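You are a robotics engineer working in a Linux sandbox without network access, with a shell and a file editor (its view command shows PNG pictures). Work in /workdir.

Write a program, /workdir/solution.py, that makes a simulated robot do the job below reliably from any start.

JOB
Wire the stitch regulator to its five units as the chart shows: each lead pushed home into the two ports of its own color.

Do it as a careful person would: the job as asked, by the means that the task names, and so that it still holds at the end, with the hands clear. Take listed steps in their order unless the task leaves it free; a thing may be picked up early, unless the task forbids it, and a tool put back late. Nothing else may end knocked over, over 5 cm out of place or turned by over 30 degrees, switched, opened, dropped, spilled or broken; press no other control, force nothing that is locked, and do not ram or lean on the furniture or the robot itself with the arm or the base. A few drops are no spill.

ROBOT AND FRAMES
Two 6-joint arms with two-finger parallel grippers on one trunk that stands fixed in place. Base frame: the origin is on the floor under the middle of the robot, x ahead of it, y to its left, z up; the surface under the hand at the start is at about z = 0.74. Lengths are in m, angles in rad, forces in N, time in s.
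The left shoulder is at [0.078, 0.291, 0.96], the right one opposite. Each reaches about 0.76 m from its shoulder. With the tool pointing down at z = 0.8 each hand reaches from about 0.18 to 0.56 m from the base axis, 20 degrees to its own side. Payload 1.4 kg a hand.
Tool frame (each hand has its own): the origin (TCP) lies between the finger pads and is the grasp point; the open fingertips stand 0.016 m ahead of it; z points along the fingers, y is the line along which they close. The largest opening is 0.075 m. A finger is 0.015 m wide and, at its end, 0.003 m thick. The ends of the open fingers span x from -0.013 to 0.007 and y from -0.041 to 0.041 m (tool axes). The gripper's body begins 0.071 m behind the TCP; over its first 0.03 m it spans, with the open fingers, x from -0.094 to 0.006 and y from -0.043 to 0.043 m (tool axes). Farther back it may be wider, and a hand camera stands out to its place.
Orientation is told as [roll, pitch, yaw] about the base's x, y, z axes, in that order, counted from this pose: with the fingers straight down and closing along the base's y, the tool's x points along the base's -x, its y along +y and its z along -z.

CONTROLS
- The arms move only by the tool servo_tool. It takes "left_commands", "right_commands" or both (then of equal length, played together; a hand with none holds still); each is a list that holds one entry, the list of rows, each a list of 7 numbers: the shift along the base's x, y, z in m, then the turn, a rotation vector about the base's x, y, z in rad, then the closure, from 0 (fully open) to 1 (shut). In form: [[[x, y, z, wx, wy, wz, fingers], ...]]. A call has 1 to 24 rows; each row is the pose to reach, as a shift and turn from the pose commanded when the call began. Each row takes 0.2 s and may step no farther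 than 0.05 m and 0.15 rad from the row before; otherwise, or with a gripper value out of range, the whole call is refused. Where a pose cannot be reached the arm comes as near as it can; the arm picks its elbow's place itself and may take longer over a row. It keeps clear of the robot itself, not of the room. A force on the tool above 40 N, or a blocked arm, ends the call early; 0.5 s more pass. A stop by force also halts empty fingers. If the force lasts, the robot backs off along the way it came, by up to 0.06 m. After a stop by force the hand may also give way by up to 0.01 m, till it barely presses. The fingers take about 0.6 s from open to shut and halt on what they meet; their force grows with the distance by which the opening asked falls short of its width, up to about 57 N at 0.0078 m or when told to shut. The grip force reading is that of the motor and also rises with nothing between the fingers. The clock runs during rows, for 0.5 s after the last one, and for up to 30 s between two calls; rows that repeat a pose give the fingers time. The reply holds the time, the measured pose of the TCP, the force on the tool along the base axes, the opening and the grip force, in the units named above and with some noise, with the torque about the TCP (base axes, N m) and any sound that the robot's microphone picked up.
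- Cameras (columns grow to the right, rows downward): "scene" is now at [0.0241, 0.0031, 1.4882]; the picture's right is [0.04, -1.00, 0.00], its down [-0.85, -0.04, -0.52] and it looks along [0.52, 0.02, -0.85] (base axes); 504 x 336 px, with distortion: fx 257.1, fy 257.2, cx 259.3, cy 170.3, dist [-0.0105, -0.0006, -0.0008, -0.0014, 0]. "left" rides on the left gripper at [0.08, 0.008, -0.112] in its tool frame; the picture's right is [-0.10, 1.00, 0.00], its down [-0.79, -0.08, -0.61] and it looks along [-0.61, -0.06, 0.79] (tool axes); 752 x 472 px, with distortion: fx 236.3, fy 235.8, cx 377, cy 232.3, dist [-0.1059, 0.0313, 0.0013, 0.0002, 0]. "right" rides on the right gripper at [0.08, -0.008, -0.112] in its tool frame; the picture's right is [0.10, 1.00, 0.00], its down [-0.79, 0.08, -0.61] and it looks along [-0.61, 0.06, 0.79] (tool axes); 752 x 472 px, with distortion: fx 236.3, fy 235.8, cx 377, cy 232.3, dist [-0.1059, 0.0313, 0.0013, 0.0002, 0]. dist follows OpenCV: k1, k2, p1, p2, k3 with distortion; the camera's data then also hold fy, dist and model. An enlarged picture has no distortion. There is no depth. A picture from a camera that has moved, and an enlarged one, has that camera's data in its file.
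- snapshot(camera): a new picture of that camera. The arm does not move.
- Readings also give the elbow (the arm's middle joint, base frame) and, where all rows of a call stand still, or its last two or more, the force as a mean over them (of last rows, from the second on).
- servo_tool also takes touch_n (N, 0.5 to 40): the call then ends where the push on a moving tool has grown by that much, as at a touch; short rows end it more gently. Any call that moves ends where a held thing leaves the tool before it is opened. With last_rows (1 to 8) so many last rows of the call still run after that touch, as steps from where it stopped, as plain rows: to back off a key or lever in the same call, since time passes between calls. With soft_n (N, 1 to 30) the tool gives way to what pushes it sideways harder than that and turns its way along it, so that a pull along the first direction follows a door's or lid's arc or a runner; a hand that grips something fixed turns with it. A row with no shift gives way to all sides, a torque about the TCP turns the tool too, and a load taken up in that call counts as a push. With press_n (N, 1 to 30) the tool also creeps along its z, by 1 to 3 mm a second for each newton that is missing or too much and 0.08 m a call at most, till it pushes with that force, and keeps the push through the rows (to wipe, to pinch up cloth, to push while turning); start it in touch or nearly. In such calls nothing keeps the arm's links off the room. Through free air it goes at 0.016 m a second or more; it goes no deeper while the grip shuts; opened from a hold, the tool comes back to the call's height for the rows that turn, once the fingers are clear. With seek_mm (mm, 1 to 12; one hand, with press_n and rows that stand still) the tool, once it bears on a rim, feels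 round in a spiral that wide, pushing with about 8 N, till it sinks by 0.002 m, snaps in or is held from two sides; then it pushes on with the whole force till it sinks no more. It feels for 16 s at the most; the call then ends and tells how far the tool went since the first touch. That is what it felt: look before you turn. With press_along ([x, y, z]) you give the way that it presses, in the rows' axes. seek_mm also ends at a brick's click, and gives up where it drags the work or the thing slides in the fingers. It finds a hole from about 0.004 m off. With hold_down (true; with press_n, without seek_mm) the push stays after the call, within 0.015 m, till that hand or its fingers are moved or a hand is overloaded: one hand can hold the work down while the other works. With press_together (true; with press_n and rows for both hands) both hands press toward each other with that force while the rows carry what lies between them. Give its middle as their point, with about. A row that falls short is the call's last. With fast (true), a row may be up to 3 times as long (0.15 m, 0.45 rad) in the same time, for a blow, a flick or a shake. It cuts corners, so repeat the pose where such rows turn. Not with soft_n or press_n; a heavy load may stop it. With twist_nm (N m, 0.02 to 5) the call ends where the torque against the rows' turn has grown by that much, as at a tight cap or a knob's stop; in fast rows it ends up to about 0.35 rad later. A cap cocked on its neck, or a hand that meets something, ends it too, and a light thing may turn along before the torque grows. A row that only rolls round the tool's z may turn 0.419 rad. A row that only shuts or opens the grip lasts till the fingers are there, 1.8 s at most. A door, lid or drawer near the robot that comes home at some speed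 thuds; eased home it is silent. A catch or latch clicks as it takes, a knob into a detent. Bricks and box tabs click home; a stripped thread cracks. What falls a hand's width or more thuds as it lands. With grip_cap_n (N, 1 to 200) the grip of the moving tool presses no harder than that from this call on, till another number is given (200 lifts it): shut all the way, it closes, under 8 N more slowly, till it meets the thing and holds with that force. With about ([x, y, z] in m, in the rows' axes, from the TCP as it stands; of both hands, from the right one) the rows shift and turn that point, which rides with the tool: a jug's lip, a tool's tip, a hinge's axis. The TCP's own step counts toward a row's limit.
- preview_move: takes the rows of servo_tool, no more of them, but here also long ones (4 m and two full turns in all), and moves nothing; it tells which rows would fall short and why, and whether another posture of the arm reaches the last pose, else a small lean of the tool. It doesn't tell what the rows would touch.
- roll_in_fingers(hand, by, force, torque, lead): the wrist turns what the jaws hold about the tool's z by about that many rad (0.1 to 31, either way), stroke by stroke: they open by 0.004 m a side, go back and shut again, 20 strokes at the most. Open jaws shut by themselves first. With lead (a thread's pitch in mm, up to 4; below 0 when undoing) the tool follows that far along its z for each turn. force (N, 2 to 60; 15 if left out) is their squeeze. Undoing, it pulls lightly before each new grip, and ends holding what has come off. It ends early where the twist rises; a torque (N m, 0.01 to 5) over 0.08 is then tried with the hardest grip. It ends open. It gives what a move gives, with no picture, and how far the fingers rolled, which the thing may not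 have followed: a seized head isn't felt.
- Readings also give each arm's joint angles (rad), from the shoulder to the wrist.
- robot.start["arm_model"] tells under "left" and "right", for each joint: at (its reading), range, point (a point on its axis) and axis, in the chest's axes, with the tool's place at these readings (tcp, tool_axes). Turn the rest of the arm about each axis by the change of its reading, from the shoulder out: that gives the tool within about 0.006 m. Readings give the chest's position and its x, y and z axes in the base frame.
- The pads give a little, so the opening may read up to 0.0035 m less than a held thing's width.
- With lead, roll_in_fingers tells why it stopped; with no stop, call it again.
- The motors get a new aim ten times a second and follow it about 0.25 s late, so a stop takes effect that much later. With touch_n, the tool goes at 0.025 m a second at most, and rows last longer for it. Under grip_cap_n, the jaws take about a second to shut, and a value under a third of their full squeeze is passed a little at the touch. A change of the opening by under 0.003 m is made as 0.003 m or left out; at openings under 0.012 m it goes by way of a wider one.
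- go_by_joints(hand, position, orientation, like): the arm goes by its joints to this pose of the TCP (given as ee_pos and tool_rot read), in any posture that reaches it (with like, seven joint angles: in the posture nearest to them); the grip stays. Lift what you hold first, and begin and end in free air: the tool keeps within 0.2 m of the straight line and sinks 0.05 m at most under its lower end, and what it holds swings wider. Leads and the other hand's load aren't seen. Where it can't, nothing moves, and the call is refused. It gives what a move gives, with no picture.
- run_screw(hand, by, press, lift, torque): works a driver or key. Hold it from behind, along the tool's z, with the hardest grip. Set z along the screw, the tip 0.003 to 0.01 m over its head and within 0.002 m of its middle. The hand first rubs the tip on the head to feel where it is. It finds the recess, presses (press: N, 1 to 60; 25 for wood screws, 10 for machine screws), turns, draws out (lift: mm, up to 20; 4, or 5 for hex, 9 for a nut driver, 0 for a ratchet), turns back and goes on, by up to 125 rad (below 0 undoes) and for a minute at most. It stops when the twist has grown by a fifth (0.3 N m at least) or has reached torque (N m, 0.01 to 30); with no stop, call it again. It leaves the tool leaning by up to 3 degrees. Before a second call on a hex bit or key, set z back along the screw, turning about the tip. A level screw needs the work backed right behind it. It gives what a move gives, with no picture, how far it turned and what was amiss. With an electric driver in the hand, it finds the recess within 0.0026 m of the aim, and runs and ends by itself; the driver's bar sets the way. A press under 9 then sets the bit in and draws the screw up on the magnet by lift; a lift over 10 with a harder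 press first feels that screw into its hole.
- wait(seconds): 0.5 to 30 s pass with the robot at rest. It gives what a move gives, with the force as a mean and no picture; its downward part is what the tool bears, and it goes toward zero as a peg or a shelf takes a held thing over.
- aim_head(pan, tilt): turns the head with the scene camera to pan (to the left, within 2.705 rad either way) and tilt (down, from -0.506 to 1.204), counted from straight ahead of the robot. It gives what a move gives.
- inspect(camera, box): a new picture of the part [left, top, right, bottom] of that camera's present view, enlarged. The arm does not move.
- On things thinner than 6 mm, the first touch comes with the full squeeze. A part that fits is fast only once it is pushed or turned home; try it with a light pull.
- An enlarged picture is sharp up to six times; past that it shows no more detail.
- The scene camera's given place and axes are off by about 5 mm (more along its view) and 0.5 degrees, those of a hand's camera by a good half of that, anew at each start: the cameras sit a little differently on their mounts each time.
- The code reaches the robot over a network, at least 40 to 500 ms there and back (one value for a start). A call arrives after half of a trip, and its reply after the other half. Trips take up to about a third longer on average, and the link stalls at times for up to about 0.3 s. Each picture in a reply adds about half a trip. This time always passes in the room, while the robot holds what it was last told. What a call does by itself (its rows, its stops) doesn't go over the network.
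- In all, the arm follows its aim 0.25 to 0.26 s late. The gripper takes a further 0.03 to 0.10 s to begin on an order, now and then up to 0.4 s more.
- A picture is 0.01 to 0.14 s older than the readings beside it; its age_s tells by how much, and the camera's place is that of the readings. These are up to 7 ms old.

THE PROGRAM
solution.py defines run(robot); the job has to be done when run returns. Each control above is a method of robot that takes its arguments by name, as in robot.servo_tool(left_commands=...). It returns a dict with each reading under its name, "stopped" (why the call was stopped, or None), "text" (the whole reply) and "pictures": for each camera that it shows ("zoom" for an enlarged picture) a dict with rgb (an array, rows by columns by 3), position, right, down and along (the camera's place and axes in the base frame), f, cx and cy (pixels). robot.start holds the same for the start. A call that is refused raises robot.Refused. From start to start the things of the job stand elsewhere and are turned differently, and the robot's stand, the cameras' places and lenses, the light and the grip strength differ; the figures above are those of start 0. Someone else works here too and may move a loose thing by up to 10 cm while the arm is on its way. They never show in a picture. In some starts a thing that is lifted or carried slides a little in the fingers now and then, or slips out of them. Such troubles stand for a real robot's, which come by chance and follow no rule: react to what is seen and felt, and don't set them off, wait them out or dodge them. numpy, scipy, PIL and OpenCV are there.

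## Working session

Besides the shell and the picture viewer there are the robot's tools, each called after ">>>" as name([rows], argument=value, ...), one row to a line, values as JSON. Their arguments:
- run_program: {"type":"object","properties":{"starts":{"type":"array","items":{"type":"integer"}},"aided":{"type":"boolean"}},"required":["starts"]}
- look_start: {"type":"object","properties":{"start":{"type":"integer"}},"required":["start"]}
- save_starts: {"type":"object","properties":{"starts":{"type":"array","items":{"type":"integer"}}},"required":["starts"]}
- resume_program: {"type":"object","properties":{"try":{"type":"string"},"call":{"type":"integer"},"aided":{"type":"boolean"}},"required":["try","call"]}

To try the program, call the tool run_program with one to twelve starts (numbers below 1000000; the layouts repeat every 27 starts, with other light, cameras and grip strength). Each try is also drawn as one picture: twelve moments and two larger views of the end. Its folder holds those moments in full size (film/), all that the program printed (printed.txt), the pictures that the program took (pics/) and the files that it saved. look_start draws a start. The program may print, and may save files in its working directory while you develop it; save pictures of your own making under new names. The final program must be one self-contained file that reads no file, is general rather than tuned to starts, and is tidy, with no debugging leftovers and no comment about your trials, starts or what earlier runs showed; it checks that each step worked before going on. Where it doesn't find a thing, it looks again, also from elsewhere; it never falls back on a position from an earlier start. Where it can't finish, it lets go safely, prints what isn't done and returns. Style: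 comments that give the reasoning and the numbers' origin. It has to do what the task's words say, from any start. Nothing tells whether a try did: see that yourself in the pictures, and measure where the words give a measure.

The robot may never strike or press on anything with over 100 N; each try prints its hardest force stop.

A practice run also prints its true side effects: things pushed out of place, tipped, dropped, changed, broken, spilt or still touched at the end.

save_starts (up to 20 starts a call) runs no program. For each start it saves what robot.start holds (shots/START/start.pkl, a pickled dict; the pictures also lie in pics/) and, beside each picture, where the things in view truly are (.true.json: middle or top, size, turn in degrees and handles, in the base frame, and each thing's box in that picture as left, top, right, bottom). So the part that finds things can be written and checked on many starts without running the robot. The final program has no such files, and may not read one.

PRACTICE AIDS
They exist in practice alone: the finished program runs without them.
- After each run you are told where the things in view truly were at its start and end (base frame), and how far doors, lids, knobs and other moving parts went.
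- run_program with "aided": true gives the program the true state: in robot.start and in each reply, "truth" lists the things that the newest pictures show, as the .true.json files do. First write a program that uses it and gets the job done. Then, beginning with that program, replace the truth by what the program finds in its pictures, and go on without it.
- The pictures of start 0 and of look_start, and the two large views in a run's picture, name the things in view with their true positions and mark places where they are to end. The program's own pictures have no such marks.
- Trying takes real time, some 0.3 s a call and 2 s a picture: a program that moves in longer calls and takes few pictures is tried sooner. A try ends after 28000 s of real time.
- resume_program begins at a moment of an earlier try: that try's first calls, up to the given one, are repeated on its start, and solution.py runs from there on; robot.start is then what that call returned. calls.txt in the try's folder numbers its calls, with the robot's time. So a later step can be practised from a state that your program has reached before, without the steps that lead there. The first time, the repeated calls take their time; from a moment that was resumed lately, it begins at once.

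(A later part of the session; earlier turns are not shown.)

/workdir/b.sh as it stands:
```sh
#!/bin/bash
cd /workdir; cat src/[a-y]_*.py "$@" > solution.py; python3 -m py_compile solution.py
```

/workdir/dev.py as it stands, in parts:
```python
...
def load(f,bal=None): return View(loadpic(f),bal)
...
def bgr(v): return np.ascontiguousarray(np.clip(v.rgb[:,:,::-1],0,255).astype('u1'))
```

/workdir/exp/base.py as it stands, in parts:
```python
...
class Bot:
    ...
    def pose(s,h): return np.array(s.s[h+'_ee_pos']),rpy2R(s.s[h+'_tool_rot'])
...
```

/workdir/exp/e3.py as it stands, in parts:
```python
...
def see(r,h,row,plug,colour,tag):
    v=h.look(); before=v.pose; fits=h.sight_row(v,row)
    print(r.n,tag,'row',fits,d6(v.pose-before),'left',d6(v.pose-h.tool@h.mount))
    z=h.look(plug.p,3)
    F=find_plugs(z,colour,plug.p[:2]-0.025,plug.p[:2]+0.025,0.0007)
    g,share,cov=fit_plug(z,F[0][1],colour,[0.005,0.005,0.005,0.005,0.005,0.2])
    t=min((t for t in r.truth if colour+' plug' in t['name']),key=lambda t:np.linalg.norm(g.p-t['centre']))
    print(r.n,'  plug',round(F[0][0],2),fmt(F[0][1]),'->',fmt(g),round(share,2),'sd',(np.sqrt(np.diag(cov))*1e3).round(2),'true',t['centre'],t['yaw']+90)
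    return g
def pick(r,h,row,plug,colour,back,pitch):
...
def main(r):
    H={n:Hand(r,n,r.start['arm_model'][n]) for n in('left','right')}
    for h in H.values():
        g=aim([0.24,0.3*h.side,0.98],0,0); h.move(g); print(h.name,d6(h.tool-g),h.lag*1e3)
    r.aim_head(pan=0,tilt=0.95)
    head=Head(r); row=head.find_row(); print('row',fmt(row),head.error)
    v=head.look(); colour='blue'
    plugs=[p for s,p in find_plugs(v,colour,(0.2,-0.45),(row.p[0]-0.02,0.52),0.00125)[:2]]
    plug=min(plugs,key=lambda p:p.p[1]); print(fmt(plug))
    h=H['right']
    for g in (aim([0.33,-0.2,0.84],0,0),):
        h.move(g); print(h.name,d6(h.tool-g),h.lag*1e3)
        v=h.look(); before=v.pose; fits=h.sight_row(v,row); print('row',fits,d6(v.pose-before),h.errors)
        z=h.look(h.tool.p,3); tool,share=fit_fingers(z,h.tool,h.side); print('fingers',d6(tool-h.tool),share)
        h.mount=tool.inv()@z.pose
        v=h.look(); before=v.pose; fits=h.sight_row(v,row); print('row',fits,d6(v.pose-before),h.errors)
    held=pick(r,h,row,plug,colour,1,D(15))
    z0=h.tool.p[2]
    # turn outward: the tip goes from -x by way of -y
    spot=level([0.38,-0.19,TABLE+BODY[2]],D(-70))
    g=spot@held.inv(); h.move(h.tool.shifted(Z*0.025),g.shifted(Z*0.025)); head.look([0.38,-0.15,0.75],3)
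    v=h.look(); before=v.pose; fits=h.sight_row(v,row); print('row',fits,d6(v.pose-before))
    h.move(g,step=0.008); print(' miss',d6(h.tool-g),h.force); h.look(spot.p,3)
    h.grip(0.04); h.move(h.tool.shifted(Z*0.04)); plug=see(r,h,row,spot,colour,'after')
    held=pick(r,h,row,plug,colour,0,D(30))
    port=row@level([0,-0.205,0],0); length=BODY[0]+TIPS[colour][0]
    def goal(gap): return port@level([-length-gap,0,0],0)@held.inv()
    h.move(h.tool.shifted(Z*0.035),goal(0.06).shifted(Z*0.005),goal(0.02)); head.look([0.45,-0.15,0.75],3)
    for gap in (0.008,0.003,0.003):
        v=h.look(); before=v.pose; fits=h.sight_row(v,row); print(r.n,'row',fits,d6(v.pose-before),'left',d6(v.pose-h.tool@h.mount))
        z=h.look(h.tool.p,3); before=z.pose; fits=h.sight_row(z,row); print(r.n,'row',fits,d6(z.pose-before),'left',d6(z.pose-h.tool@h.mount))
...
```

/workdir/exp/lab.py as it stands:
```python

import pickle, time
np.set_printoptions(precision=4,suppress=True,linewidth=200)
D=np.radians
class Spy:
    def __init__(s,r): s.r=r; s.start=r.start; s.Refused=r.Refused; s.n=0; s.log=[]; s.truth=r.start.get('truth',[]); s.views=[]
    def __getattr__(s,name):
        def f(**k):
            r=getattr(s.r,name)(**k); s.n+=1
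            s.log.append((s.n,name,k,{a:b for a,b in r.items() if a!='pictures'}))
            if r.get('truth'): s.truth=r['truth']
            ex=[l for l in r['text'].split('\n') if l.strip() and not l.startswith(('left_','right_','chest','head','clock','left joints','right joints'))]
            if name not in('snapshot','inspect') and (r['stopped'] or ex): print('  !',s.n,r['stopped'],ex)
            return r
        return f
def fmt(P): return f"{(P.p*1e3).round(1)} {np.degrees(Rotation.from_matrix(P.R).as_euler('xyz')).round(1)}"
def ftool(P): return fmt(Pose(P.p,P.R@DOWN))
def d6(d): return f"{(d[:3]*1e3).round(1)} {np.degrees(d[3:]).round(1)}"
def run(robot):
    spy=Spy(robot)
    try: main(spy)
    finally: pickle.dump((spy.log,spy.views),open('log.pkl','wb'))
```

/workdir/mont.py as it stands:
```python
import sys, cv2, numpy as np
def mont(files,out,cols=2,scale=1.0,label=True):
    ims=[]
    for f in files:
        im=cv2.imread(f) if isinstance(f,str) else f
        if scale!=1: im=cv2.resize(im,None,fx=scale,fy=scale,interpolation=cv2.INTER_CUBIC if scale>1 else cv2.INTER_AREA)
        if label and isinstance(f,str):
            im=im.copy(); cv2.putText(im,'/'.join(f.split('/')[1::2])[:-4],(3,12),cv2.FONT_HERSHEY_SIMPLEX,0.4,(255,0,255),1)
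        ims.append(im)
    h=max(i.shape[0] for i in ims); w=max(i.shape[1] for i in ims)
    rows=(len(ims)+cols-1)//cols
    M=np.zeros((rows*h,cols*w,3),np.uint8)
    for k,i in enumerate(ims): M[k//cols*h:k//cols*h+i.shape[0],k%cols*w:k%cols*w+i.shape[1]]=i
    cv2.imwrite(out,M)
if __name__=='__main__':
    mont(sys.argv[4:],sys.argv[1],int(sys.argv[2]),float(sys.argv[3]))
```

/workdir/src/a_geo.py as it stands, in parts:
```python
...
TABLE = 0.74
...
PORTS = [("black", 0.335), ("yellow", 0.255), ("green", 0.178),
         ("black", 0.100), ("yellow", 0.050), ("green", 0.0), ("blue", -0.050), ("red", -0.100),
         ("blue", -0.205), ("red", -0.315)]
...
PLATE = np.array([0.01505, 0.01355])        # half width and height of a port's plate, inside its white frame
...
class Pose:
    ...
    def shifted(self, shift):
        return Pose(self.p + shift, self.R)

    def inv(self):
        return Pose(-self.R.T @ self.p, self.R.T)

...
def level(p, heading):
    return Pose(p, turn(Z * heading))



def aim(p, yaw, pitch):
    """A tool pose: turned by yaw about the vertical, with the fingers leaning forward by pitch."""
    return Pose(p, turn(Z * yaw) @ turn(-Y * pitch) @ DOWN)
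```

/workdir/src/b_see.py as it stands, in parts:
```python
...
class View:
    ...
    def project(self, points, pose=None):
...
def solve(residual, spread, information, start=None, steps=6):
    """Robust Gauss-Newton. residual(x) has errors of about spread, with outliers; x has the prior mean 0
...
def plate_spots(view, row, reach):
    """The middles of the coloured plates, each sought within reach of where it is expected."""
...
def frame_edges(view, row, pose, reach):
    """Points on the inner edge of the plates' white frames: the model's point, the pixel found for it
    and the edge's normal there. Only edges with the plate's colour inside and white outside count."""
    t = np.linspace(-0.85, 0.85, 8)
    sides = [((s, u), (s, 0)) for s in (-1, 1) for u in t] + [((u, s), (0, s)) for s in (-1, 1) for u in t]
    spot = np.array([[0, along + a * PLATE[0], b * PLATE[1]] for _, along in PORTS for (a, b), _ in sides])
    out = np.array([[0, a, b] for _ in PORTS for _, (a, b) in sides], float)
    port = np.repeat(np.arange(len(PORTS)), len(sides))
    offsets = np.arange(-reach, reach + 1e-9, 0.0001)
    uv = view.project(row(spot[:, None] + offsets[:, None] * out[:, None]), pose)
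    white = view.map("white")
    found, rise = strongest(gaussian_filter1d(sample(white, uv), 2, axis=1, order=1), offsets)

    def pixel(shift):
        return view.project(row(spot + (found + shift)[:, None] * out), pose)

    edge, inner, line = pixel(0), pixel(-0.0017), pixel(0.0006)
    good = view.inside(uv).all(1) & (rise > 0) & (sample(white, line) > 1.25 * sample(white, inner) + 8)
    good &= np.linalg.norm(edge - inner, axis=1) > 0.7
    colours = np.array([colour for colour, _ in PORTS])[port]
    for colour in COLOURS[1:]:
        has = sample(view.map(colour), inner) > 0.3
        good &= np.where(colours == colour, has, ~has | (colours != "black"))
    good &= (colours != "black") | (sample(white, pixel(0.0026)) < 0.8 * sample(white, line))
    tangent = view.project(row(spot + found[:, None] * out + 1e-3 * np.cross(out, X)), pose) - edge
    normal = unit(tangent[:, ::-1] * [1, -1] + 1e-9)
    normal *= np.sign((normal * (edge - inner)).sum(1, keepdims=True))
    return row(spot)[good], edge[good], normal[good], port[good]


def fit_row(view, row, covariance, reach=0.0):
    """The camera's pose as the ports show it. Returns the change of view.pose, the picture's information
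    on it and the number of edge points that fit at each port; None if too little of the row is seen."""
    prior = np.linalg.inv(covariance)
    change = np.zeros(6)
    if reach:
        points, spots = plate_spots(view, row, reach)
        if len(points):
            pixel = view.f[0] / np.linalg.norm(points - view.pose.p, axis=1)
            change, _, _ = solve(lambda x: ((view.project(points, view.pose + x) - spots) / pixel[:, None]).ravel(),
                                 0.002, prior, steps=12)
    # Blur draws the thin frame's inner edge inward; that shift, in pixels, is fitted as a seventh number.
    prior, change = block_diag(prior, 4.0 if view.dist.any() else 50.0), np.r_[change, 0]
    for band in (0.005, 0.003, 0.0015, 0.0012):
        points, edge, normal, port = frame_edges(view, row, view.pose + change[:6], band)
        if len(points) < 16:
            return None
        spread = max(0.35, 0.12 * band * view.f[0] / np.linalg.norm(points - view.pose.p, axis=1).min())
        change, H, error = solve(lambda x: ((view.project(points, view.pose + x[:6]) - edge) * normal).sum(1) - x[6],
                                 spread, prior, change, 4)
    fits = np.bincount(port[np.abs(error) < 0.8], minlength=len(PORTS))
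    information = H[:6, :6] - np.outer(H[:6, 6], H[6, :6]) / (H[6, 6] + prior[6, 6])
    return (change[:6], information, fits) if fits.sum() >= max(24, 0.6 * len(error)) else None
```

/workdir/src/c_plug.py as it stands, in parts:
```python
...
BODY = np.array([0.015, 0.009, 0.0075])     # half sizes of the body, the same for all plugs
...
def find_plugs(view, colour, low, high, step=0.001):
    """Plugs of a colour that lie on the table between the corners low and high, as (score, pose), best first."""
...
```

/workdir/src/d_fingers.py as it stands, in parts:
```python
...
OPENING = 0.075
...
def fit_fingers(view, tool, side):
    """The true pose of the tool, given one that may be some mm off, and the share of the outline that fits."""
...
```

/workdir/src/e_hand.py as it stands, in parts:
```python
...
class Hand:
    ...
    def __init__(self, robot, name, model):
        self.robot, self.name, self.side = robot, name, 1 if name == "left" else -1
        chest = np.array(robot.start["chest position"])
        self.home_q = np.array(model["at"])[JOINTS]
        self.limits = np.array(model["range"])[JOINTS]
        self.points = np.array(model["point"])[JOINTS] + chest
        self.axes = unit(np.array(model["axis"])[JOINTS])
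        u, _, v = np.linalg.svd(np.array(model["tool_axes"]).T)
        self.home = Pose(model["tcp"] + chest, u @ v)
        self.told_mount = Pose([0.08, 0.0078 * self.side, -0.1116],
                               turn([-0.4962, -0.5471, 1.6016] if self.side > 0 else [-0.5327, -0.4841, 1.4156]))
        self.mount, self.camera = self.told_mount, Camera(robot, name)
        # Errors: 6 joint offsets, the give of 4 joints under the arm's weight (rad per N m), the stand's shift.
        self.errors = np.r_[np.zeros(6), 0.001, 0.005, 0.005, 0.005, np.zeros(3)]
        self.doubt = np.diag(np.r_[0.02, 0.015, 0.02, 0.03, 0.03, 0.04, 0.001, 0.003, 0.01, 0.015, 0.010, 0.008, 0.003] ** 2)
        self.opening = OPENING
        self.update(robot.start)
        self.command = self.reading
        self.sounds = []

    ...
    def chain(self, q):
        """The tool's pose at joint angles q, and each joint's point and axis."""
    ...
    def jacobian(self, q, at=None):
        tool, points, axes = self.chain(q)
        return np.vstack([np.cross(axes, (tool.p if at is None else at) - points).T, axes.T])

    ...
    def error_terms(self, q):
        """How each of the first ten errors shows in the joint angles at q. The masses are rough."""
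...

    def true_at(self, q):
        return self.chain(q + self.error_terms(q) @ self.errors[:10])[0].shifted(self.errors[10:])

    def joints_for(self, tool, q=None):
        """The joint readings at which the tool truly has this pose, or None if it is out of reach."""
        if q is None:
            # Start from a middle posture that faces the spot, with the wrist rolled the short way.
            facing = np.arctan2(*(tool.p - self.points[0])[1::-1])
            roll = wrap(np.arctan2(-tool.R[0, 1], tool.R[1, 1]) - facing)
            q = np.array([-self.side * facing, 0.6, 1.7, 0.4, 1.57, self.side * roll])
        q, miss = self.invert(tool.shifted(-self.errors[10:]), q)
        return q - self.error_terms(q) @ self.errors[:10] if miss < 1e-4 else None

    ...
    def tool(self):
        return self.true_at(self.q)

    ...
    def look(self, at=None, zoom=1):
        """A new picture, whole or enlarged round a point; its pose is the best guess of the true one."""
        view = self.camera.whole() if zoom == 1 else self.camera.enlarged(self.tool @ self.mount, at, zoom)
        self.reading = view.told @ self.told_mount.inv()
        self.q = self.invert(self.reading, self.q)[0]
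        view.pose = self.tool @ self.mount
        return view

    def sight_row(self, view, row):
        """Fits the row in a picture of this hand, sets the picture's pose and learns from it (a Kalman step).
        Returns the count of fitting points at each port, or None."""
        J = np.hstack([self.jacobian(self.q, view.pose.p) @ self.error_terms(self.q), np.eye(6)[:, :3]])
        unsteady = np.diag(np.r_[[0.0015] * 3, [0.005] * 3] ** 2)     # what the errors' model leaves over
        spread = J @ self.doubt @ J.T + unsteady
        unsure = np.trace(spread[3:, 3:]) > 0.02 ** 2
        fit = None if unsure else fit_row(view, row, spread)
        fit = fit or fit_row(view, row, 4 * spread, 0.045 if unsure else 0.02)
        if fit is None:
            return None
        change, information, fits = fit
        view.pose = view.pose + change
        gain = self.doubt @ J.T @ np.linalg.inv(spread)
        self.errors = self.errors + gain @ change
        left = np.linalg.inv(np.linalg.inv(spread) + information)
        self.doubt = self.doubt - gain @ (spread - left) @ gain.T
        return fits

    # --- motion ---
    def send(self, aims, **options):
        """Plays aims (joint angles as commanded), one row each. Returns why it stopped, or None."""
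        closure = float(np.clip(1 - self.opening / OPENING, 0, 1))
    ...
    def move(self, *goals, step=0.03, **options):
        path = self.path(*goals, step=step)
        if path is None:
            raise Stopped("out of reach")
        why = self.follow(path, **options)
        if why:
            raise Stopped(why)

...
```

>>> run_program(starts=[0], aided=true)

```text
start 0: the program crashed; ended at 34 s after 31 calls; force stops 0; side effects: none; picture: runs/007_start0/film.png
truly, at the start (base frame, m): black lead middle [0.439, 0.34, 0.743]; black plug middle [0.357, 0.412, 0.747], turned 72.0 degrees; black plug middle [0.33, 0.332, 0.747], turned 72.0 degrees; yellow lead middle [0.517, 0.195, 0.743]; yellow plug middle [0.426, 0.207, 0.747], turned 121.0 degrees; yellow plug middle [0.47, 0.135, 0.747], turned 121.0 degrees; green lead middle [0.534, 0.041, 0.754]; green plug middle [0.492, 0.065, 0.747], turned 84.0 degrees; green plug middle [0.484, -0.018, 0.747], turned 84.0 degrees; blue lead middle [0.423, -0.13, 0.743]; blue plug middle [0.334, -0.068, 0.747], turned 78.0 degrees; blue plug middle [0.316, -0.15, 0.747], turned 78.0 degrees; red lead middle [0.494, -0.267, 0.743]; red plug middle [0.389, -0.3, 0.747], turned 126.0 degrees; red plug middle [0.439, -0.368, 0.747], turned 126.0 degrees
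truly, at the end (base frame, m): black lead middle [0.439, 0.34, 0.743]; black plug middle [0.357, 0.412, 0.747], turned 72.0 degrees; black plug middle [0.33, 0.332, 0.747], turned 72.0 degrees; yellow lead middle [0.517, 0.195, 0.743]; yellow plug middle [0.426, 0.207, 0.747], turned 121.0 degrees; yellow plug middle [0.47, 0.135, 0.747], turned 121.0 degrees; green lead middle [0.534, 0.041, 0.754]; green plug middle [0.492, 0.065, 0.747], turned 84.0 degrees; green plug middle [0.484, -0.018, 0.747], turned 84.0 degrees; blue lead middle [0.433, -0.086, 0.743]; blue plug middle [0.333, -0.063, 0.747], turned 107.0 degrees; blue plug middle [0.364, -0.199, 0.747], turned 146.0 degrees; red lead middle [0.494, -0.267, 0.743]; red plug middle [0.389, -0.3, 0.747], turned 126.0 degrees; red plug middle [0.439, -0.368, 0.747], turned 126.0 degrees; quilting thread cone middle [0.475, 0.6, 0.79], turned -90.0 degrees
.0051  0.0048  0.0161 -0.0013  0.0011]
fingers [-1.  -0.9 -2.3] [ 0.  0. -0.] 0.9204545454545454
row [ 1  0  6  2  9 12  0  0 32  0] [ 0.8 -0.7  0.7] [0.1 0.6 0. ] [-0.0117 -0.0029 -0.0158  0.0135 -0.0446  0.0083  0.0009  0.0033  0.0052  0.0047  0.018  -0.0014  0.0014]
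13 hover row [ 0  8 31  1 29 31 18  0  0  0] [-2.4  2.8 -2.1] [ 0.1 -0.2 -0.4] left [-0.1  0.5 -0.8] [ 0.1  0.1 -0.1]
14   plug 0.88 [ 329.7 -145.   747.5] [  0.   0. 165.] -> [ 327.7 -145.2  748.5] [  0.2  -0.1 167.6] 0.93 sd [0.38 0.06 0.39 4.44 4.91 3.31] true [0.316, -0.15, 0.747] 168.0
16 low row [ 0  0 32  6 32 32 27 12  0  0] [-3.1  1.6 -3.3] [ 0.  -0.3  0.1] left [-1.   0.9 -0.9] [-0.   0.1  0.1]
17   plug 0.83 [ 327.2 -145.   747.5] [  0.   0. 165.] -> [ 327.3 -145.4  747.3] [  0.5  -0.1 168.2] 0.93 sd [0.24 0.02 0.21 3.46 4.91 2.09] true [0.316, -0.15, 0.747] 168.0
 miss [-2.2  0.1 -0.6] [ 0.2  0.3 -0.1] [-1.6  0.1  1.4]
19 down row [ 0  0 32  7 32 32 27 15  0  0] [-0.5  0.5 -1.5] [-0.2 -0.1  0. ] left [-0.1  0.4 -0.5] [-0.1  0.   0. ]
20   plug 0.8 [ 326.1 -143.8  747.5] [  0.   0. 165.] -> [ 326.7 -144.6  746.5] [  0.3  -0.1 168.8] 0.93 sd [0.24 0.03 0.19 3.5  4.89 2.12] true [0.316, -0.15, 0.747] 168.0
 in hand [4.8 0.7 9.7] [-179.9   14.9   -0.6]
 width 0.017 57.3 [0.  1.  1.3] [-2.8 -0.4 -1.8] [-0.   0.1  0. ]
row [ 0  0  0  0  7 16 21 32 22  0] [ 1.1  1.1 -2.6] [ 0.3 -0.3  0.1]
 miss [-2.  -2.  -1.7] [-0.4  0.4 -0.2] [-1.5 -0.2  2. ]
30 after row [ 0  0  0  0  8 14 24 32 28  0] [ 0.7  0.8 -2.3] [ 0.3  0.1 -0. ] left [ 0.4  0.7 -1.6] [ 0.2  0.1 -0. ]
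31   plug 0.87 [ 376.  -195.4  747.5] [   0.     0.  -127.5] -> [ 374.6 -192.8  742.2] [  -0.1    0.  -123.2] 1.0 sd [0.1  0.17 0.26 4.93 4.8  4.68] true [0.364, -0.199, 0.747] 236.0
Traceback (most recent call last):
  File "solution.py", line 738, in run
    try: main(spy)
         ~~~~^^^^^
  File "solution.py", line 790, in main
    held=pick(r,h,row,plug,colour,0,D(30))
  File "solution.py", line 756, in pick
    h.move(grasp_pose(plug,back,pitch).shifted(Z*0.07),grasp_pose(plug,back,pitch).shifted(Z*0.035))
    ~~~~~~^^^^^^^^^^^^^^^^^^^^^^^^^^^^^^^^^^^^^^^^^^^^^^^^^^^^^^^^^^^^^^^^^^^^^^^^^^^^^^^^^^^^^^^^^^
  File "solution.py", line 662, in move
    raise Stopped("out of reach")
<run_path>.Stopped: out of reach
```

```bash
cd /workdir && head -12 runs/007_start0/printed.txt; ls runs/007_start0/pics | grep png | tr '\n' ' '; cd runs/007_start0/pics; python3 ../../../mont.py ../../../pics/m.png 3 0.7 $(ls *.png | tail -8)
```

```text
left [-2.5  1.6  0.6] [-0.2  0.  -0.1] [  4.9959  -3.3708   4.9256 -13.5956  -6.0985   3.49  ]
right [-1.   0.4  0.2] [-0.3 -0.3  0.2] [-10.5519  -4.785    5.1641  -7.4092 -14.6419 -11.0489]
row [554.3  55.2 778. ] [ 0.   0.  -0.1] [ 0.     -0.     -0.0011  0.0047  0.0019 -0.0001]
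[ 322.5 -143.8  747.5] [  0.    0.  172.5]
right [-0.8  0.9 -2. ] [ 0.2  0.3 -0.1] [  4.1137   7.7923 -12.1296  -4.8     -4.2439   5.7185]
row [ 1  0  6  2 11 12  0  0 32  0] [21.7  1.8  6.6] [ 2.7 -0.4 -1.1] [-0.011  -0.0033 -0.0157  0.0061 -0.0407  0.0097  0.0009  0.0033  0.0051  0.0048  0.0161 -0.0013  0.0011]
fingers [-1.  -0.9 -2.3] [ 0.  0. -0.] 0.9204545454545454
row [ 1  0  6  2  9 12  0  0 32  0] [ 0.8 -0.7  0.7] [0.1 0.6 0. ] [-0.0117 -0.0029 -0.0158  0.0135 -0.0446  0.0083  0.0009  0.0033  0.0052  0.0047  0.018  -0.0014  0.0014]
13 hover row [ 0  8 31  1 29 31 18  0  0  0] [-2.4  2.8 -2.1] [ 0.1 -0.2 -0.4] left [-0.1  0.5 -0.8] [ 0.1  0.1 -0.1]
14   plug 0.88 [ 329.7 -145.   747.5] [  0.   0. 165.] -> [ 327.7 -145.2  748.5] [  0.2  -0.1 167.6] 0.93 sd [0.38 0.06 0.39 4.44 4.91 3.31] true [0.316, -0.15, 0.747] 168.0
16 low row [ 0  0 32  6 32 32 27 12  0  0] [-3.1  1.6 -3.3] [ 0.  -0.3  0.1] left [-1.   0.9 -0.9] [-0.   0.1  0.1]
17   plug 0.83 [ 327.2 -145.   747.5] [  0.   0. 165.] -> [ 327.3 -145.4  747.3] [  0.5  -0.1 168.2] 0.93 sd [0.24 0.02 0.21 3.46 4.91 2.09] true [0.316, -0.15, 0.747] 168.0
000_left.png 000_right.png 000_scene.png 005_scene.png 006_zoom.png 007_zoom.png 008_scene.png 010_right.png 011_zoom.png 012_right.png 015_right.png 016_zoom.png 018_right.png 019_zoom.png 021_right.png 023_zoom.png 025_zoom.png 028_zoom.png 029_right.png 031_zoom.png 035_right.png 036_zoom.png 
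```

View /workdir/pics/m.png

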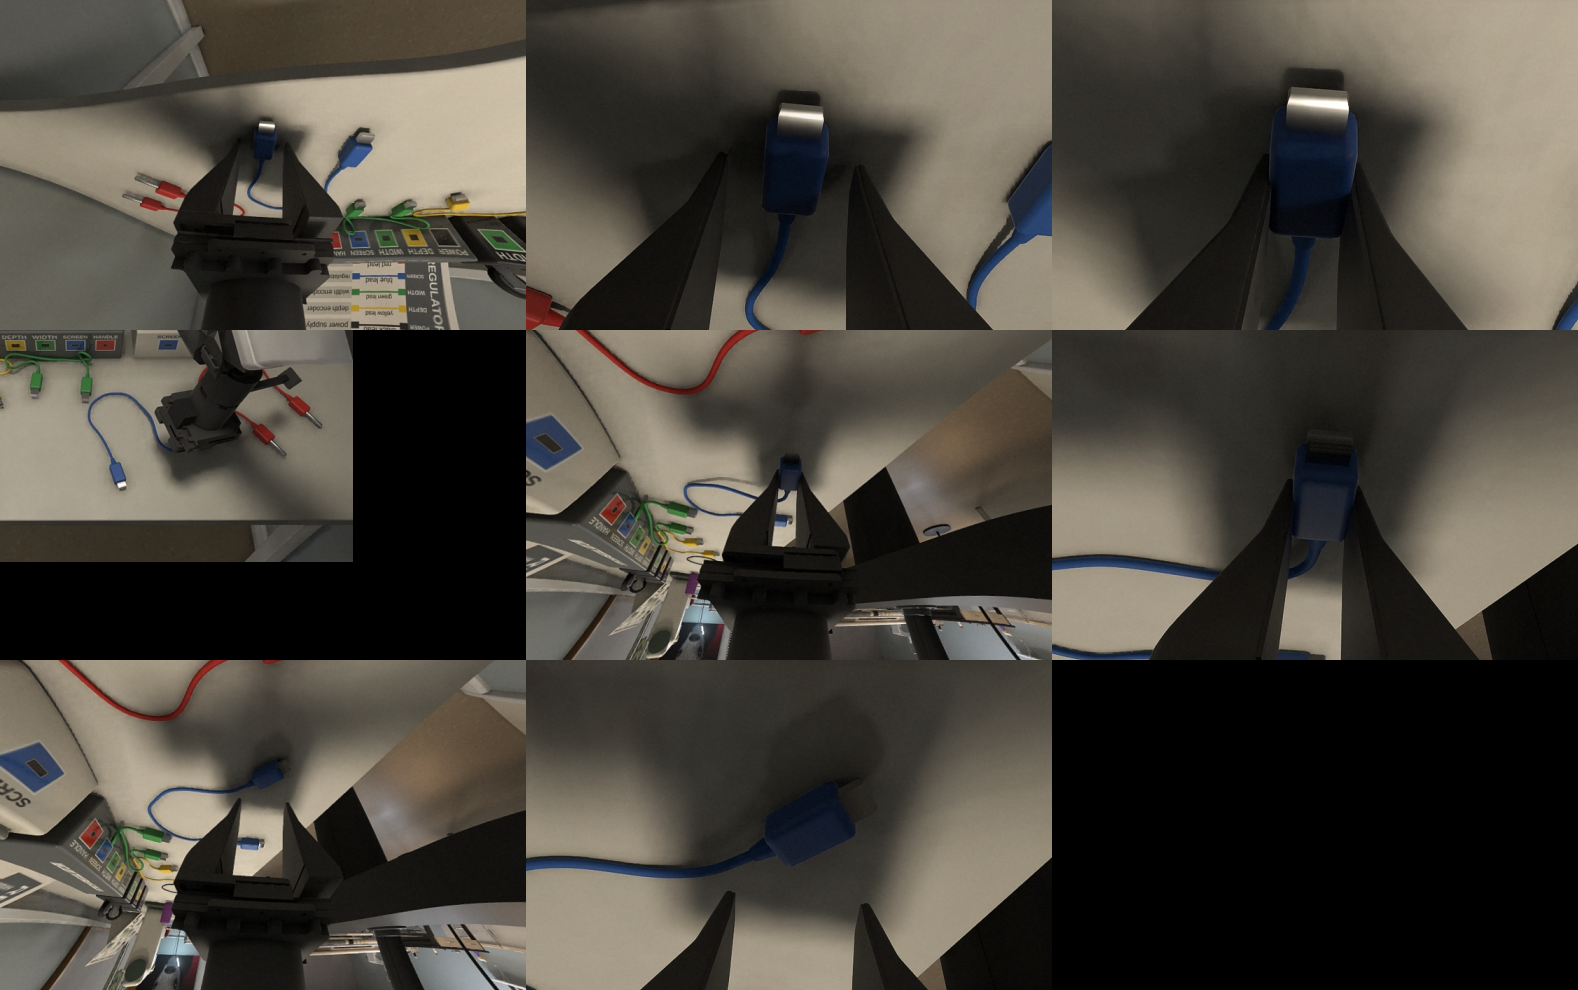

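```bash
cd /workdir && python3 - <<'EOF'
s=open('src/e_hand.py').read()
s=s.replace('''    def true_at(self, q):
        return self.chain(q + self.error_terms(q) @ self.errors[:10])[0].shifted(self.errors[10:])
''','''    def offsets(self, q):
        """True joint angles less the readings. What the model left over at the last sighting counts nearby."""
        return self.error_terms(q) @ self.errors[:10] + self.rest * np.exp(-np.sum((q - self.sighted) ** 2) / 0.5)

    def true_at(self, q):
        return self.chain(q + self.offsets(q))[0].shifted(self.errors[10:])
''')
s=s.replace('''        return q - self.error_terms(q) @ self.errors[:10] if miss < 1e-4 else None''','''        return q - self.offsets(q - self.offsets(q)) if miss < 1e-4 else None''')
s=s.replace('''        self.opening = OPENING
''','''        self.rest = self.sighted = np.zeros(6)
        self.opening = OPENING
''')
s=s.replace('''        change, information, fits = fit
        view.pose = view.pose + change
        gain = self.doubt @ J.T @ np.linalg.inv(spread)
        self.errors = self.errors + gain @ change
        left = np.linalg.inv(np.linalg.inv(spread) + information)
        self.doubt = self.doubt - gain @ (spread - left) @ gain.T
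''','''        change, information, fits = fit
        view.pose = view.pose + change
        self.rest = np.zeros(6)
        if np.abs(self.q - self.sighted).max() > 0.1:       # nearer by, the picture tells nothing new of the model
            gain = self.doubt @ J.T @ np.linalg.inv(spread)
            self.errors = self.errors + gain @ (view.pose - self.tool @ self.mount)
            left = np.linalg.inv(np.linalg.inv(spread) + information)
            self.doubt = self.doubt - gain @ (spread - left) @ gain.T
        self.sighted = self.q
        self.rest = np.linalg.solve(self.jacobian(self.q, view.pose.p), view.pose - self.tool @ self.mount)
''')
open('src/e_hand.py','w').write(s)
s=open('exp/e3.py').read()
s=s.replace("plug=min(plugs,key=lambda p:p.p[1])","plug=max(plugs,key=lambda p:p.p[1])").replace("level([0.38,-0.19,TABLE+BODY[2]],D(-70))","level([0.38,0.035,TABLE+BODY[2]],D(95))")
s=s.replace("head.look([0.38,-0.15,0.75],3)","")
s=s.replace("F=find_plugs(z,colour,plug.p[:2]-0.025,plug.p[:2]+0.025,0.0007)","F=find_plugs(z,colour,plug.p[:2]-0.025,plug.p[:2]+0.025,0.0007); r.views.append((r.n,z.pose.p,z.pose.R))")
open('exp/e3.py','w').write(s)
EOF
./b.sh exp/lab.py exp/e3.py
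```

```text
(no output)
```

>>> run_program(starts=[0], aided=true)

```text
start 0: the program crashed; ended at 22 s after 22 calls; force stops 0; side effects: sr blue lead a is still touched; picture: runs/008_start0/film.png
truly, at the start (base frame, m): black lead middle [0.439, 0.34, 0.743]; black plug middle [0.357, 0.412, 0.747], turned 72.0 degrees; black plug middle [0.33, 0.332, 0.747], turned 72.0 degrees; yellow lead middle [0.517, 0.195, 0.743]; yellow plug middle [0.426, 0.207, 0.747], turned 121.0 degrees; yellow plug middle [0.47, 0.135, 0.747], turned 121.0 degrees; green lead middle [0.534, 0.041, 0.754]; green plug middle [0.492, 0.065, 0.747], turned 84.0 degrees; green plug middle [0.484, -0.018, 0.747], turned 84.0 degrees; blue lead middle [0.423, -0.13, 0.743]; blue plug middle [0.334, -0.068, 0.747], turned 78.0 degrees; blue plug middle [0.316, -0.15, 0.747], turned 78.0 degrees; red lead middle [0.494, -0.267, 0.743]; red plug middle [0.389, -0.3, 0.747], turned 126.0 degrees; red plug middle [0.439, -0.368, 0.747], turned 126.0 degrees
truly, at the end (base frame, m): black lead middle [0.439, 0.34, 0.743]; black plug middle [0.357, 0.412, 0.747], turned 72.0 degrees; black plug middle [0.33, 0.332, 0.747], turned 72.0 degrees; yellow lead middle [0.517, 0.195, 0.743]; yellow plug middle [0.426, 0.207, 0.747], turned 121.0 degrees; yellow plug middle [0.47, 0.135, 0.747], turned 121.0 degrees; green lead middle [0.534, 0.041, 0.754]; green plug middle [0.492, 0.065, 0.747], turned 84.0 degrees; green plug middle [0.484, -0.018, 0.747], turned 84.0 degrees; blue lead middle [0.423, -0.13, 0.743]; blue plug middle [0.334, -0.068, 0.747], turned 78.0 degrees; blue plug middle [0.316, -0.15, 0.747], turned 78.0 degrees; red lead middle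 [0.494, -0.267, 0.743]; red plug middle [0.389, -0.3, 0.747], turned 126.0 degrees; red plug middle [0.439, -0.368, 0.747], turned 126.0 degrees; quilting thread cone middle [0.475, 0.6, 0.79], turned -90.0 degrees
left [-2.2  1.4  1.2] [-0.3 -0.1 -0.1] [  5.5858  -3.729    7.4491 -15.3531  -4.0675   4.0794]
right [-0.8  0.5  0.2] [-0.  -0.2 -0.2] [ -6.0799  -7.3989   6.6966  -8.8736  -9.7193 -13.5756]
row [554.3  55.2 778. ] [ 0.   0.  -0.1] [ 0.     -0.     -0.0011  0.0046  0.0018 -0.0001]
[340.  -61.3 747.5] [  0.   0. 165.]
right [-0.5  1.2 -1.5] [0.3 0.1 0. ] [  3.0067  10.4469 -13.7232  -2.7793  -4.5138   6.6315]
row [ 0  4  6  0 10 12  0  0 32  0] [ 2.9 17.4  9.5] [ 1.3 -1.7 -3.7] [-0.0014 -0.0133 -0.017   0.0072 -0.0103  0.0635  0.0005  0.0032  0.0051  0.0049 -0.0019  0.0068  0.002 ]
fingers [-1.  -0.9 -2.3] [ 0.  0. -0.] 0.9204545454545454
row [ 0  0  3  3 10 10  0  0 32  0] [ 0.6 -2.2  0.3] [0.1 0.5 0.1] [-0.0014 -0.0133 -0.017   0.0072 -0.0103  0.0635  0.0005  0.0032  0.0051  0.0049 -0.0019  0.0068  0.002 ]
13 hover row [ 0 10 11  0 12  6  0  0  0  0] [ 1.6 -8.1 -0.2] [-0.3  0.6  1.2] left [0. 0. 0.] [-0.  0. -0.]
14   plug 0.88 [343.  -62.5 747.5] [  0.   0. 165.] -> [335.1 -61.1 753.9] [  0.2  -0.1 167.8] 0.98 sd [0.23 0.03 0.25 3.45 4.94 2.24] true [0.334, -0.068, 0.747] 168.0
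16 low row [ 0 12 10  0 12  7  0  0  0  1] [ 4.6 -2.4 -0.5] [0.1 0.2 0.2] left [ 0.1  0.  -0. ] [-0.  0. -0.]
17   plug 0.88 [345.8 -62.3 747.5] [  0.   0. 165.] -> [338.1 -61.6 753.7] [  0.1  -0.1 167.9] 0.9 sd [0.32 0.05 0.29 4.27 4.88 3.11] true [0.334, -0.068, 0.747] 168.0
 miss [-1.5 -0.4 -0.7] [-0.   0.  -0.2] [-0.2  0.1  1.5]
19 down row [ 0 13 10  0 12 10  0  0  0  5] [ 3.9 -1.6 -1.4] [0.1 0.  0.6] left [ 0.1  0.2 -0. ] [-0.  0. -0.]
20   plug 0.85 [348.8 -62.1 747.5] [  0.   0. 165.] -> [342.4 -61.8 752.5] [  0.2  -0.1 168.5] 0.93 sd [0.23 0.03 0.18 3.35 4.86 1.94] true [0.334, -0.068, 0.747] 168.0
 in hand [4.6 0.5 9.4] [-179.8   15.    -0. ]
 width 0.0168 56.8 [0.8 0.9 2.3] [ 1.9 -0.9 -2.5] [ 0.1 -0.1  0.6]
Traceback (most recent call last):
  File "solution.py", line 747, in run
    try: main(spy)
         ~~~~^^^^^
  File "solution.py", line 795, in main
    g=spot@held.inv(); h.move(h.tool.shifted(Z*0.025),g.shifted(Z*0.025));
                       ~~~~~~^^^^^^^^^^^^^^^^^^^^^^^^^^^^^^^^^^^^^^^^^^^^
  File "solution.py", line 671, in move
    raise Stopped("out of reach")
<run_path>.Stopped: out of reach
```

```bash
cd /workdir && ls runs/008_start0/pics | grep png | tr '\n' ' '; cat > an10.py <<'EOF'
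from dev import *
row=level([0.5543,0.0552,0.778],np.radians(-0.1))
def drawrow(v,row,pose=None,k=2):
    im=cv2.resize(bgr(v),None,fx=k,fy=k,interpolation=cv2.INTER_CUBIC)
    for c,a in PORTS:
        P=row([[0,a+s*PLATE[0],t*PLATE[1]] for s,t in((1,1),(1,-1),(-1,-1),(-1,1))])
        cv2.polylines(im,[np.int32(((v.project(P,pose)+.5)*k-.5)*16)],True,(255,0,255),1,cv2.LINE_AA,4)
    return im
if __name__=='__main__':
  ims=[]
  for f in ('010_right','015_right'):
    v=load(f'runs/008_start0/pics/{f}.png')
    C=np.diag(np.r_[[0.02]*3,[0.05]*3]**2)
    P,S=plate_spots(v,row,0.045); print(P,S)
    fit=fit_row(v,row,C,0.045); print(fit and (fit[0],fit[2]))
    im=drawrow(v,row,v.pose+fit[0])
    for s in S: cv2.circle(im,tuple(np.int32(s*2)),3,(0,255,255),-1)
    ims.append(im[380:860])
  mont(ims,'pics/m.png',1)
EOF
python3 an10.py
```

```text
000_left.png 000_right.png 000_scene.png 005_scene.png 006_zoom.png 007_zoom.png 008_scene.png 010_right.png 011_zoom.png 012_right.png 015_right.png 016_zoom.png 018_right.png 019_zoom.png 021_right.png 023_zoom.png 025_zoom.png [[ 0.5547  0.3102  0.778 ]
 [ 0.5546  0.2332  0.778 ]
 [ 0.5544  0.1052  0.778 ]
 [ 0.5543  0.0552  0.778 ]
 [ 0.5539 -0.1498  0.778 ]] [[668.0184 308.991 ]
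 [626.4274 309.1663]
 [557.326  310.9285]
 [529.7628 312.1392]
 [393.9707 314.7324]]
(array([ 0.0151,  0.0005,  0.0031,  0.0363,  0.0231, -0.0216]), array([ 1,  1,  7,  1,  8, 11,  0,  0, 32,  0]))
[[0.5547 0.3102 0.778 ]
 [0.5546 0.2332 0.778 ]
 [0.5544 0.1052 0.778 ]
 [0.5543 0.0552 0.778 ]] [[729.4043 315.5278]
 [643.9237 313.8233]
 [535.8799 317.6019]
 [495.8032 319.8123]]
(array([ 0.0088,  0.0039, -0.0041,  0.0241,  0.0091, -0.0233]), array([ 0, 23, 32,  8, 32, 25,  0,  0,  0,  5]))
```

View /workdir/pics/m.png

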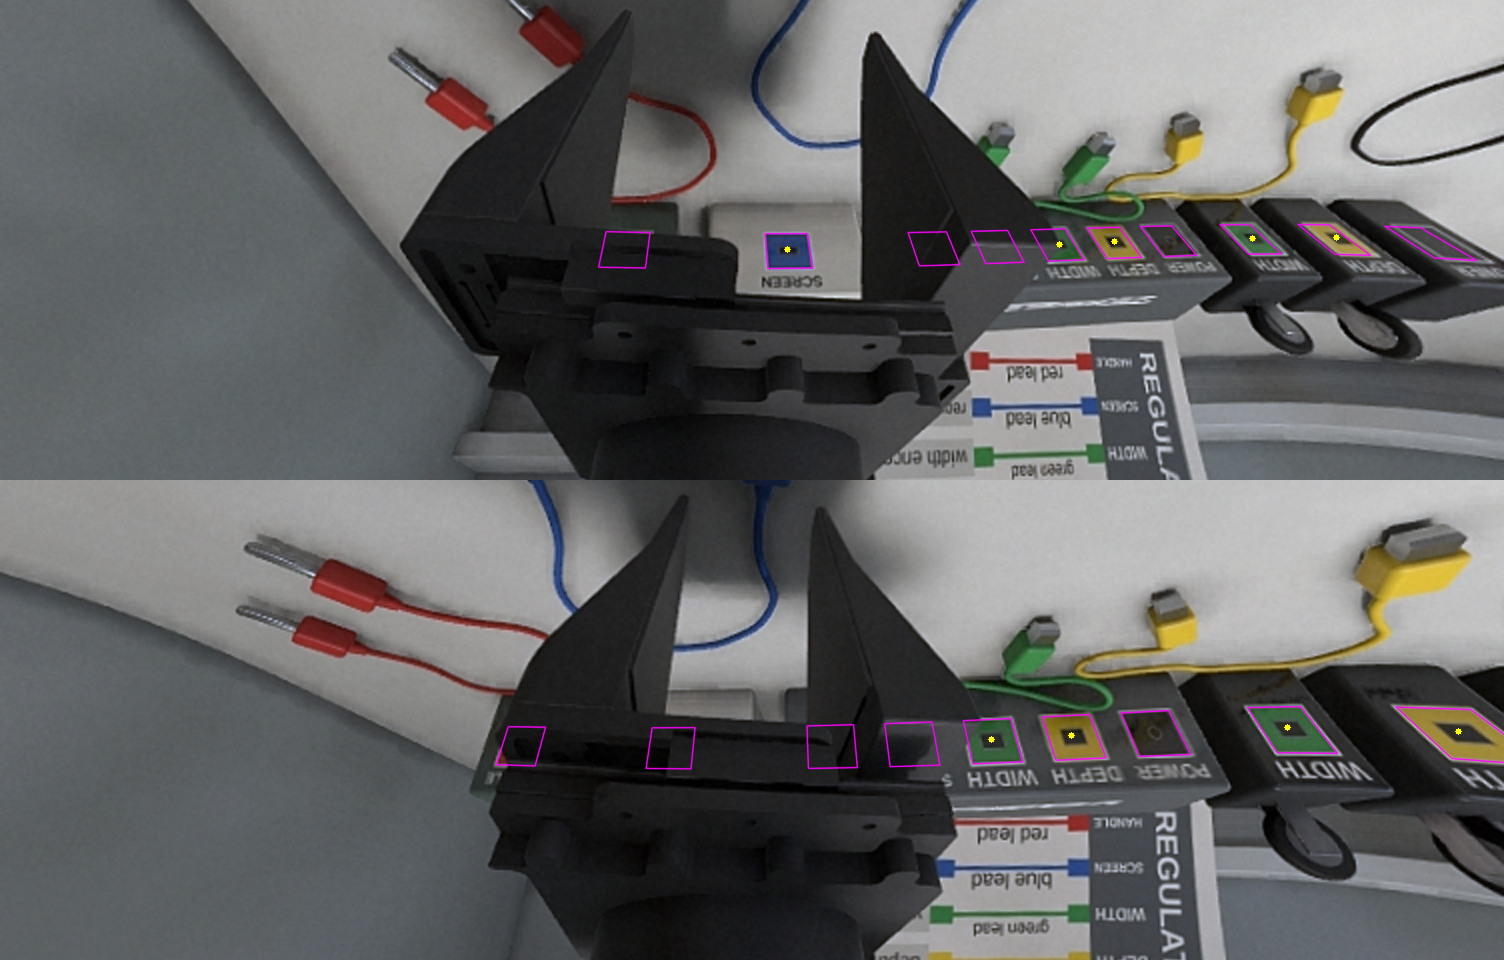

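```bash
cd /workdir && python3 - <<'EOF'
s=open('src/b_see.py').read()
s=s.replace('''    return row(spot)[good], edge[good], normal[good], port[good]''','''    return row(spot)[good], edge[good], normal[good], (2 * port + (out[:, 1] != 0))[good]''')
s=s.replace('''    and the edge's normal there. Only edges with the plate's colour inside and white outside count."""''','''    the edge's normal there, and 2 * port + (1 if upright). Only edges with the plate's colour inside and
    white outside count."""''').replace("the model's point, the pixel found for it\n","the model's point, the pixel found for it,\n")
s=s.replace("points, edge, normal, port = frame_edges","points, edge, normal, kind = frame_edges")
a=s.index('    fits = np.bincount(port['); 
s=s[:a]+'''    fitting = np.abs(error) < 0.8
    fits = np.bincount(kind[fitting], minlength=2 * len(PORTS)).reshape(-1, 2).min(1)    # both ways, at each port
    information = H[:6, :6] - np.outer(H[:6, 6], H[6, :6]) / (H[6, 6] + prior[6, 6])
    return (change[:6], information, fits) if (fits >= 4).sum() >= 2 and fitting.mean() > 0.7 else None
'''
open('src/b_see.py','w').write(s)
s=open('src/e_hand.py').read()
s=s.replace('''        fit = None if unsure else fit_row(view, row, spread)
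''','''        fit = fit_row(view, row, spread) if np.abs(self.q - self.sighted).max() < 0.1 else None
''').replace("0.045 if unsure else 0.02)","0.045 if unsure else 0.015)")
open('src/e_hand.py','w').write(s)
s=open('exp/e3.py').read()
s=s.replace('''    v=h.look(); before=v.pose; fits=h.sight_row(v,row)
    print(r.n,tag,'row',fits,d6(v.pose-before),'left',d6(v.pose-h.tool@h.mount))
''','')
a=s.index("    for g in (aim([0.33"); b=s.index("    held=pick(r,h,row,plug,colour,1")
s=s[:a]+'''    h.move(aim([0.33,-0.2,0.86],0,0)); h.look()
    z=h.look(h.tool.p,3); tool,share=fit_fingers(z,h.tool,h.side); print('fingers',d6(tool-h.tool),share)
    h.mount=tool.inv()@z.pose
    for (x,y,z,yaw,pitch) in ((-0.12,-0.2,0.05,0,25),(-0.07,-0.04,0.03,15,30),(-0.08,-0.22,0.03,-20,15)):
        h.move(aim(row([x,y,z]),D(yaw),D(pitch)))
        v=h.look(); before=v.pose; fits=h.sight_row(v,row); print('row',fits,d6(v.pose-before),h.errors,h.rest)
'''+s[b:]
s=s.replace('''    v=h.look(); before=v.pose; fits=h.sight_row(v,row); print('row',fits,d6(v.pose-before))
''','').replace("D(95))","D(118))")
s=s.replace("print(r.n,'  plug'","print(r.n,tag,'plug'")
open('exp/e3.py','w').write(s)
EOF
./b.sh exp/lab.py exp/e3.py
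```

```text
(no output)
```

>>> run_program(starts=[0], aided=true)

```text
start 0: the program ran to its end; ended at 64 s after 52 calls; force stops 0; side effects: sr blue lead a is still touched; picture: runs/009_start0/film.png
truly, at the start (base frame, m): black lead middle [0.439, 0.34, 0.743]; black plug middle [0.357, 0.412, 0.747], turned 72.0 degrees; black plug middle [0.33, 0.332, 0.747], turned 72.0 degrees; yellow lead middle [0.517, 0.195, 0.743]; yellow plug middle [0.426, 0.207, 0.747], turned 121.0 degrees; yellow plug middle [0.47, 0.135, 0.747], turned 121.0 degrees; green lead middle [0.534, 0.041, 0.754]; green plug middle [0.492, 0.065, 0.747], turned 84.0 degrees; green plug middle [0.484, -0.018, 0.747], turned 84.0 degrees; blue lead middle [0.423, -0.13, 0.743]; blue plug middle [0.334, -0.068, 0.747], turned 78.0 degrees; blue plug middle [0.316, -0.15, 0.747], turned 78.0 degrees; red lead middle [0.494, -0.267, 0.743]; red plug middle [0.389, -0.3, 0.747], turned 126.0 degrees; red plug middle [0.439, -0.368, 0.747], turned 126.0 degrees
truly, at the end (base frame, m): black lead middle [0.439, 0.34, 0.743]; black plug middle [0.357, 0.412, 0.747], turned 72.0 degrees; black plug middle [0.33, 0.332, 0.747], turned 72.0 degrees; yellow lead middle [0.517, 0.195, 0.743]; yellow plug middle [0.426, 0.207, 0.747], turned 121.0 degrees; yellow plug middle [0.47, 0.135, 0.747], turned 121.0 degrees; green lead middle [0.534, 0.041, 0.754]; green plug middle [0.492, 0.065, 0.747], turned 84.0 degrees; green plug middle [0.484, -0.018, 0.747], turned 84.0 degrees; blue lead middle [0.388, -0.222, 0.754]; blue plug middle [0.518, -0.156, 0.782], turned -89.0 degrees; blue plug middle [0.301, -0.146, 0.747], turned 12.0 degrees; red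 lead middle [0.494, -0.267, 0.743]; red plug middle [0.389, -0.3, 0.747], turned 126.0 degrees; red plug middle [0.439, -0.368, 0.747], turned 126.0 degrees; wiring chart middle [0.792, 0.095, 0.873], turned -101.0 degrees
e [0.334, -0.068, 0.747] 168.0
20 low plug 0.83 [342.  -59.1 747.5] [  0.   0. 165.] -> [342.9 -59.8 746.1] [  0.2  -0.  168.4] 0.91 sd [0.25 0.03 0.22 3.49 4.9  2.06] true [0.334, -0.068, 0.747] 168.0
 miss [-1.6 -0.7 -1.1] [-0.3  0.2 -0.1] [-1.6 -0.1  2. ]
22 down plug 0.8 [342.4 -59.6 747.5] [  0.   0. 165.] -> [343.1 -60.  746.1] [  0.1  -0.  168.5] 0.92 sd [0.25 0.03 0.2  3.55 4.87 2.14] true [0.334, -0.068, 0.747] 168.0
 in hand [4.5 0.8 8.7] [179.7  14.8  -0.1]
 width 0.017 57.2 [0.3 1.  2.5] [-1.7 -0.5 -1.3] [-0.1  0.3  0.2]
 miss [ 0.7 -1.3 -0.6] [-0.3 -0.1 -0.3] [-0.8 -2.1  1.9]
30 after plug 0.88 [378.8  34.5 747.5] [  0.   0. 120.] -> [379.5  32.5 745.6] [ -0.2  -0.  121.2] 0.92 sd [0.28 0.03 0.31 4.41 4.97 3.05] true [0.37, 0.026, 0.747] 121.0
33 hover plug 0.93 [381.1  32.  747.5] [  0.   0. 120.] -> [378.5  35.3 743.5] [ -0.3  -0.2 121.4] 0.95 sd [0.3  0.02 0.22 3.61 4.56 2.21] true [0.37, 0.026, 0.747] 121.0
35 low plug 0.87 [379.4  33.4 747.5] [  0.   0. 120.] -> [375.6  37.8 743.6] [ -0.8  -0.3 121.5] 0.99 sd [0.28 0.02 0.16 3.58 4.11 2.11] true [0.37, 0.026, 0.747] 121.0
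 miss [-0.6 -0.6  0.6] [ 0.   0.3 -0.3] [0.5 0.2 0.4]
37 down plug 0.87 [379.3  32.4 747.5] [  0.   0. 120.] -> [375.7  37.3 744.3] [ -0.6  -0.4 121.4] 1.0 sd [0.3  0.02 0.14 3.63 4.26 2.17] true [0.37, 0.026, 0.747] 121.0
 in hand [ 0.9 -1.2 11.9] [179.1 -29.8 179.9]
 width 0.0172 56.9 [-0.2 -1.2 -0.1] [-1.1  0.7  0.2] [ 0.1  0.3 -0.2]
43 row [ 0  0  0  2 16 16 14 16  0 16] [ 0.5  1.  -1.2] [ 0.1 -0.2  0.1] left [0. 0. 0.] [ 0. -0. -0.]
44 row None [0. 0. 0.] [0. 0. 0.] left [0. 0. 0.] [0. 0. 0.]
  held [ 2.2 -0.1  9.5] [178.5 -31.5 179.2] 0.7625 [0.36 0.04 0.21 7.7  7.85 2.76] at port [-44.8   1.   -1.2] [-0.9  1.6  0.9]
 miss [-0.  -1.4 -1. ] [ 0.1 -0.   0.2] [-5.  -2.2  0.3]
46 row [ 0  0  0  1 15 16 14 16  2 16] [-0.3  0.1  0.4] [ 0.  -0.1 -0. ] left [0. 0. 0.] [ 0. -0.  0.]
47 row None [0. 0. 0.] [0. 0. 0.] left [0. 0. 0.] [0. 0. 0.]
  held [ 2.  -0.   9.8] [178.7 -30.9 179.5] 0.85 [0.37 0.04 0.2  7.06 6.35 2.82] at port [-33.2  -0.5   0.4] [-0.7  1.   0.5]
 miss [-0.  -1.6 -1.6] [-0.1  0.3 -0.1] [-5.  -1.   0.1]
49 row [ 0  0  0  0 16 16 14 16  0 16] [ 0.3 -0.4  0.6] [0.1 0.2 0.1] left [-0.  0.  0.] [ 0.  0. -0.]
50 row None [0. 0. 0.] [0. 0. 0.] left [0. 0. 0.] [0. 0. 0.]
  held [ 1.6 -0.  10.2] [177.9 -29.6 179.9] 0.8611111111111112 [0.46 0.05 0.25 8.14 7.76 3.22] at port [-27.3  -0.6  -0.6] [-1.4  0.1  0.1]
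 miss [ 0.5  0.1 -0. ] [-0.1 -0.1 -0.1] [2.3 1.1 0.7]
```

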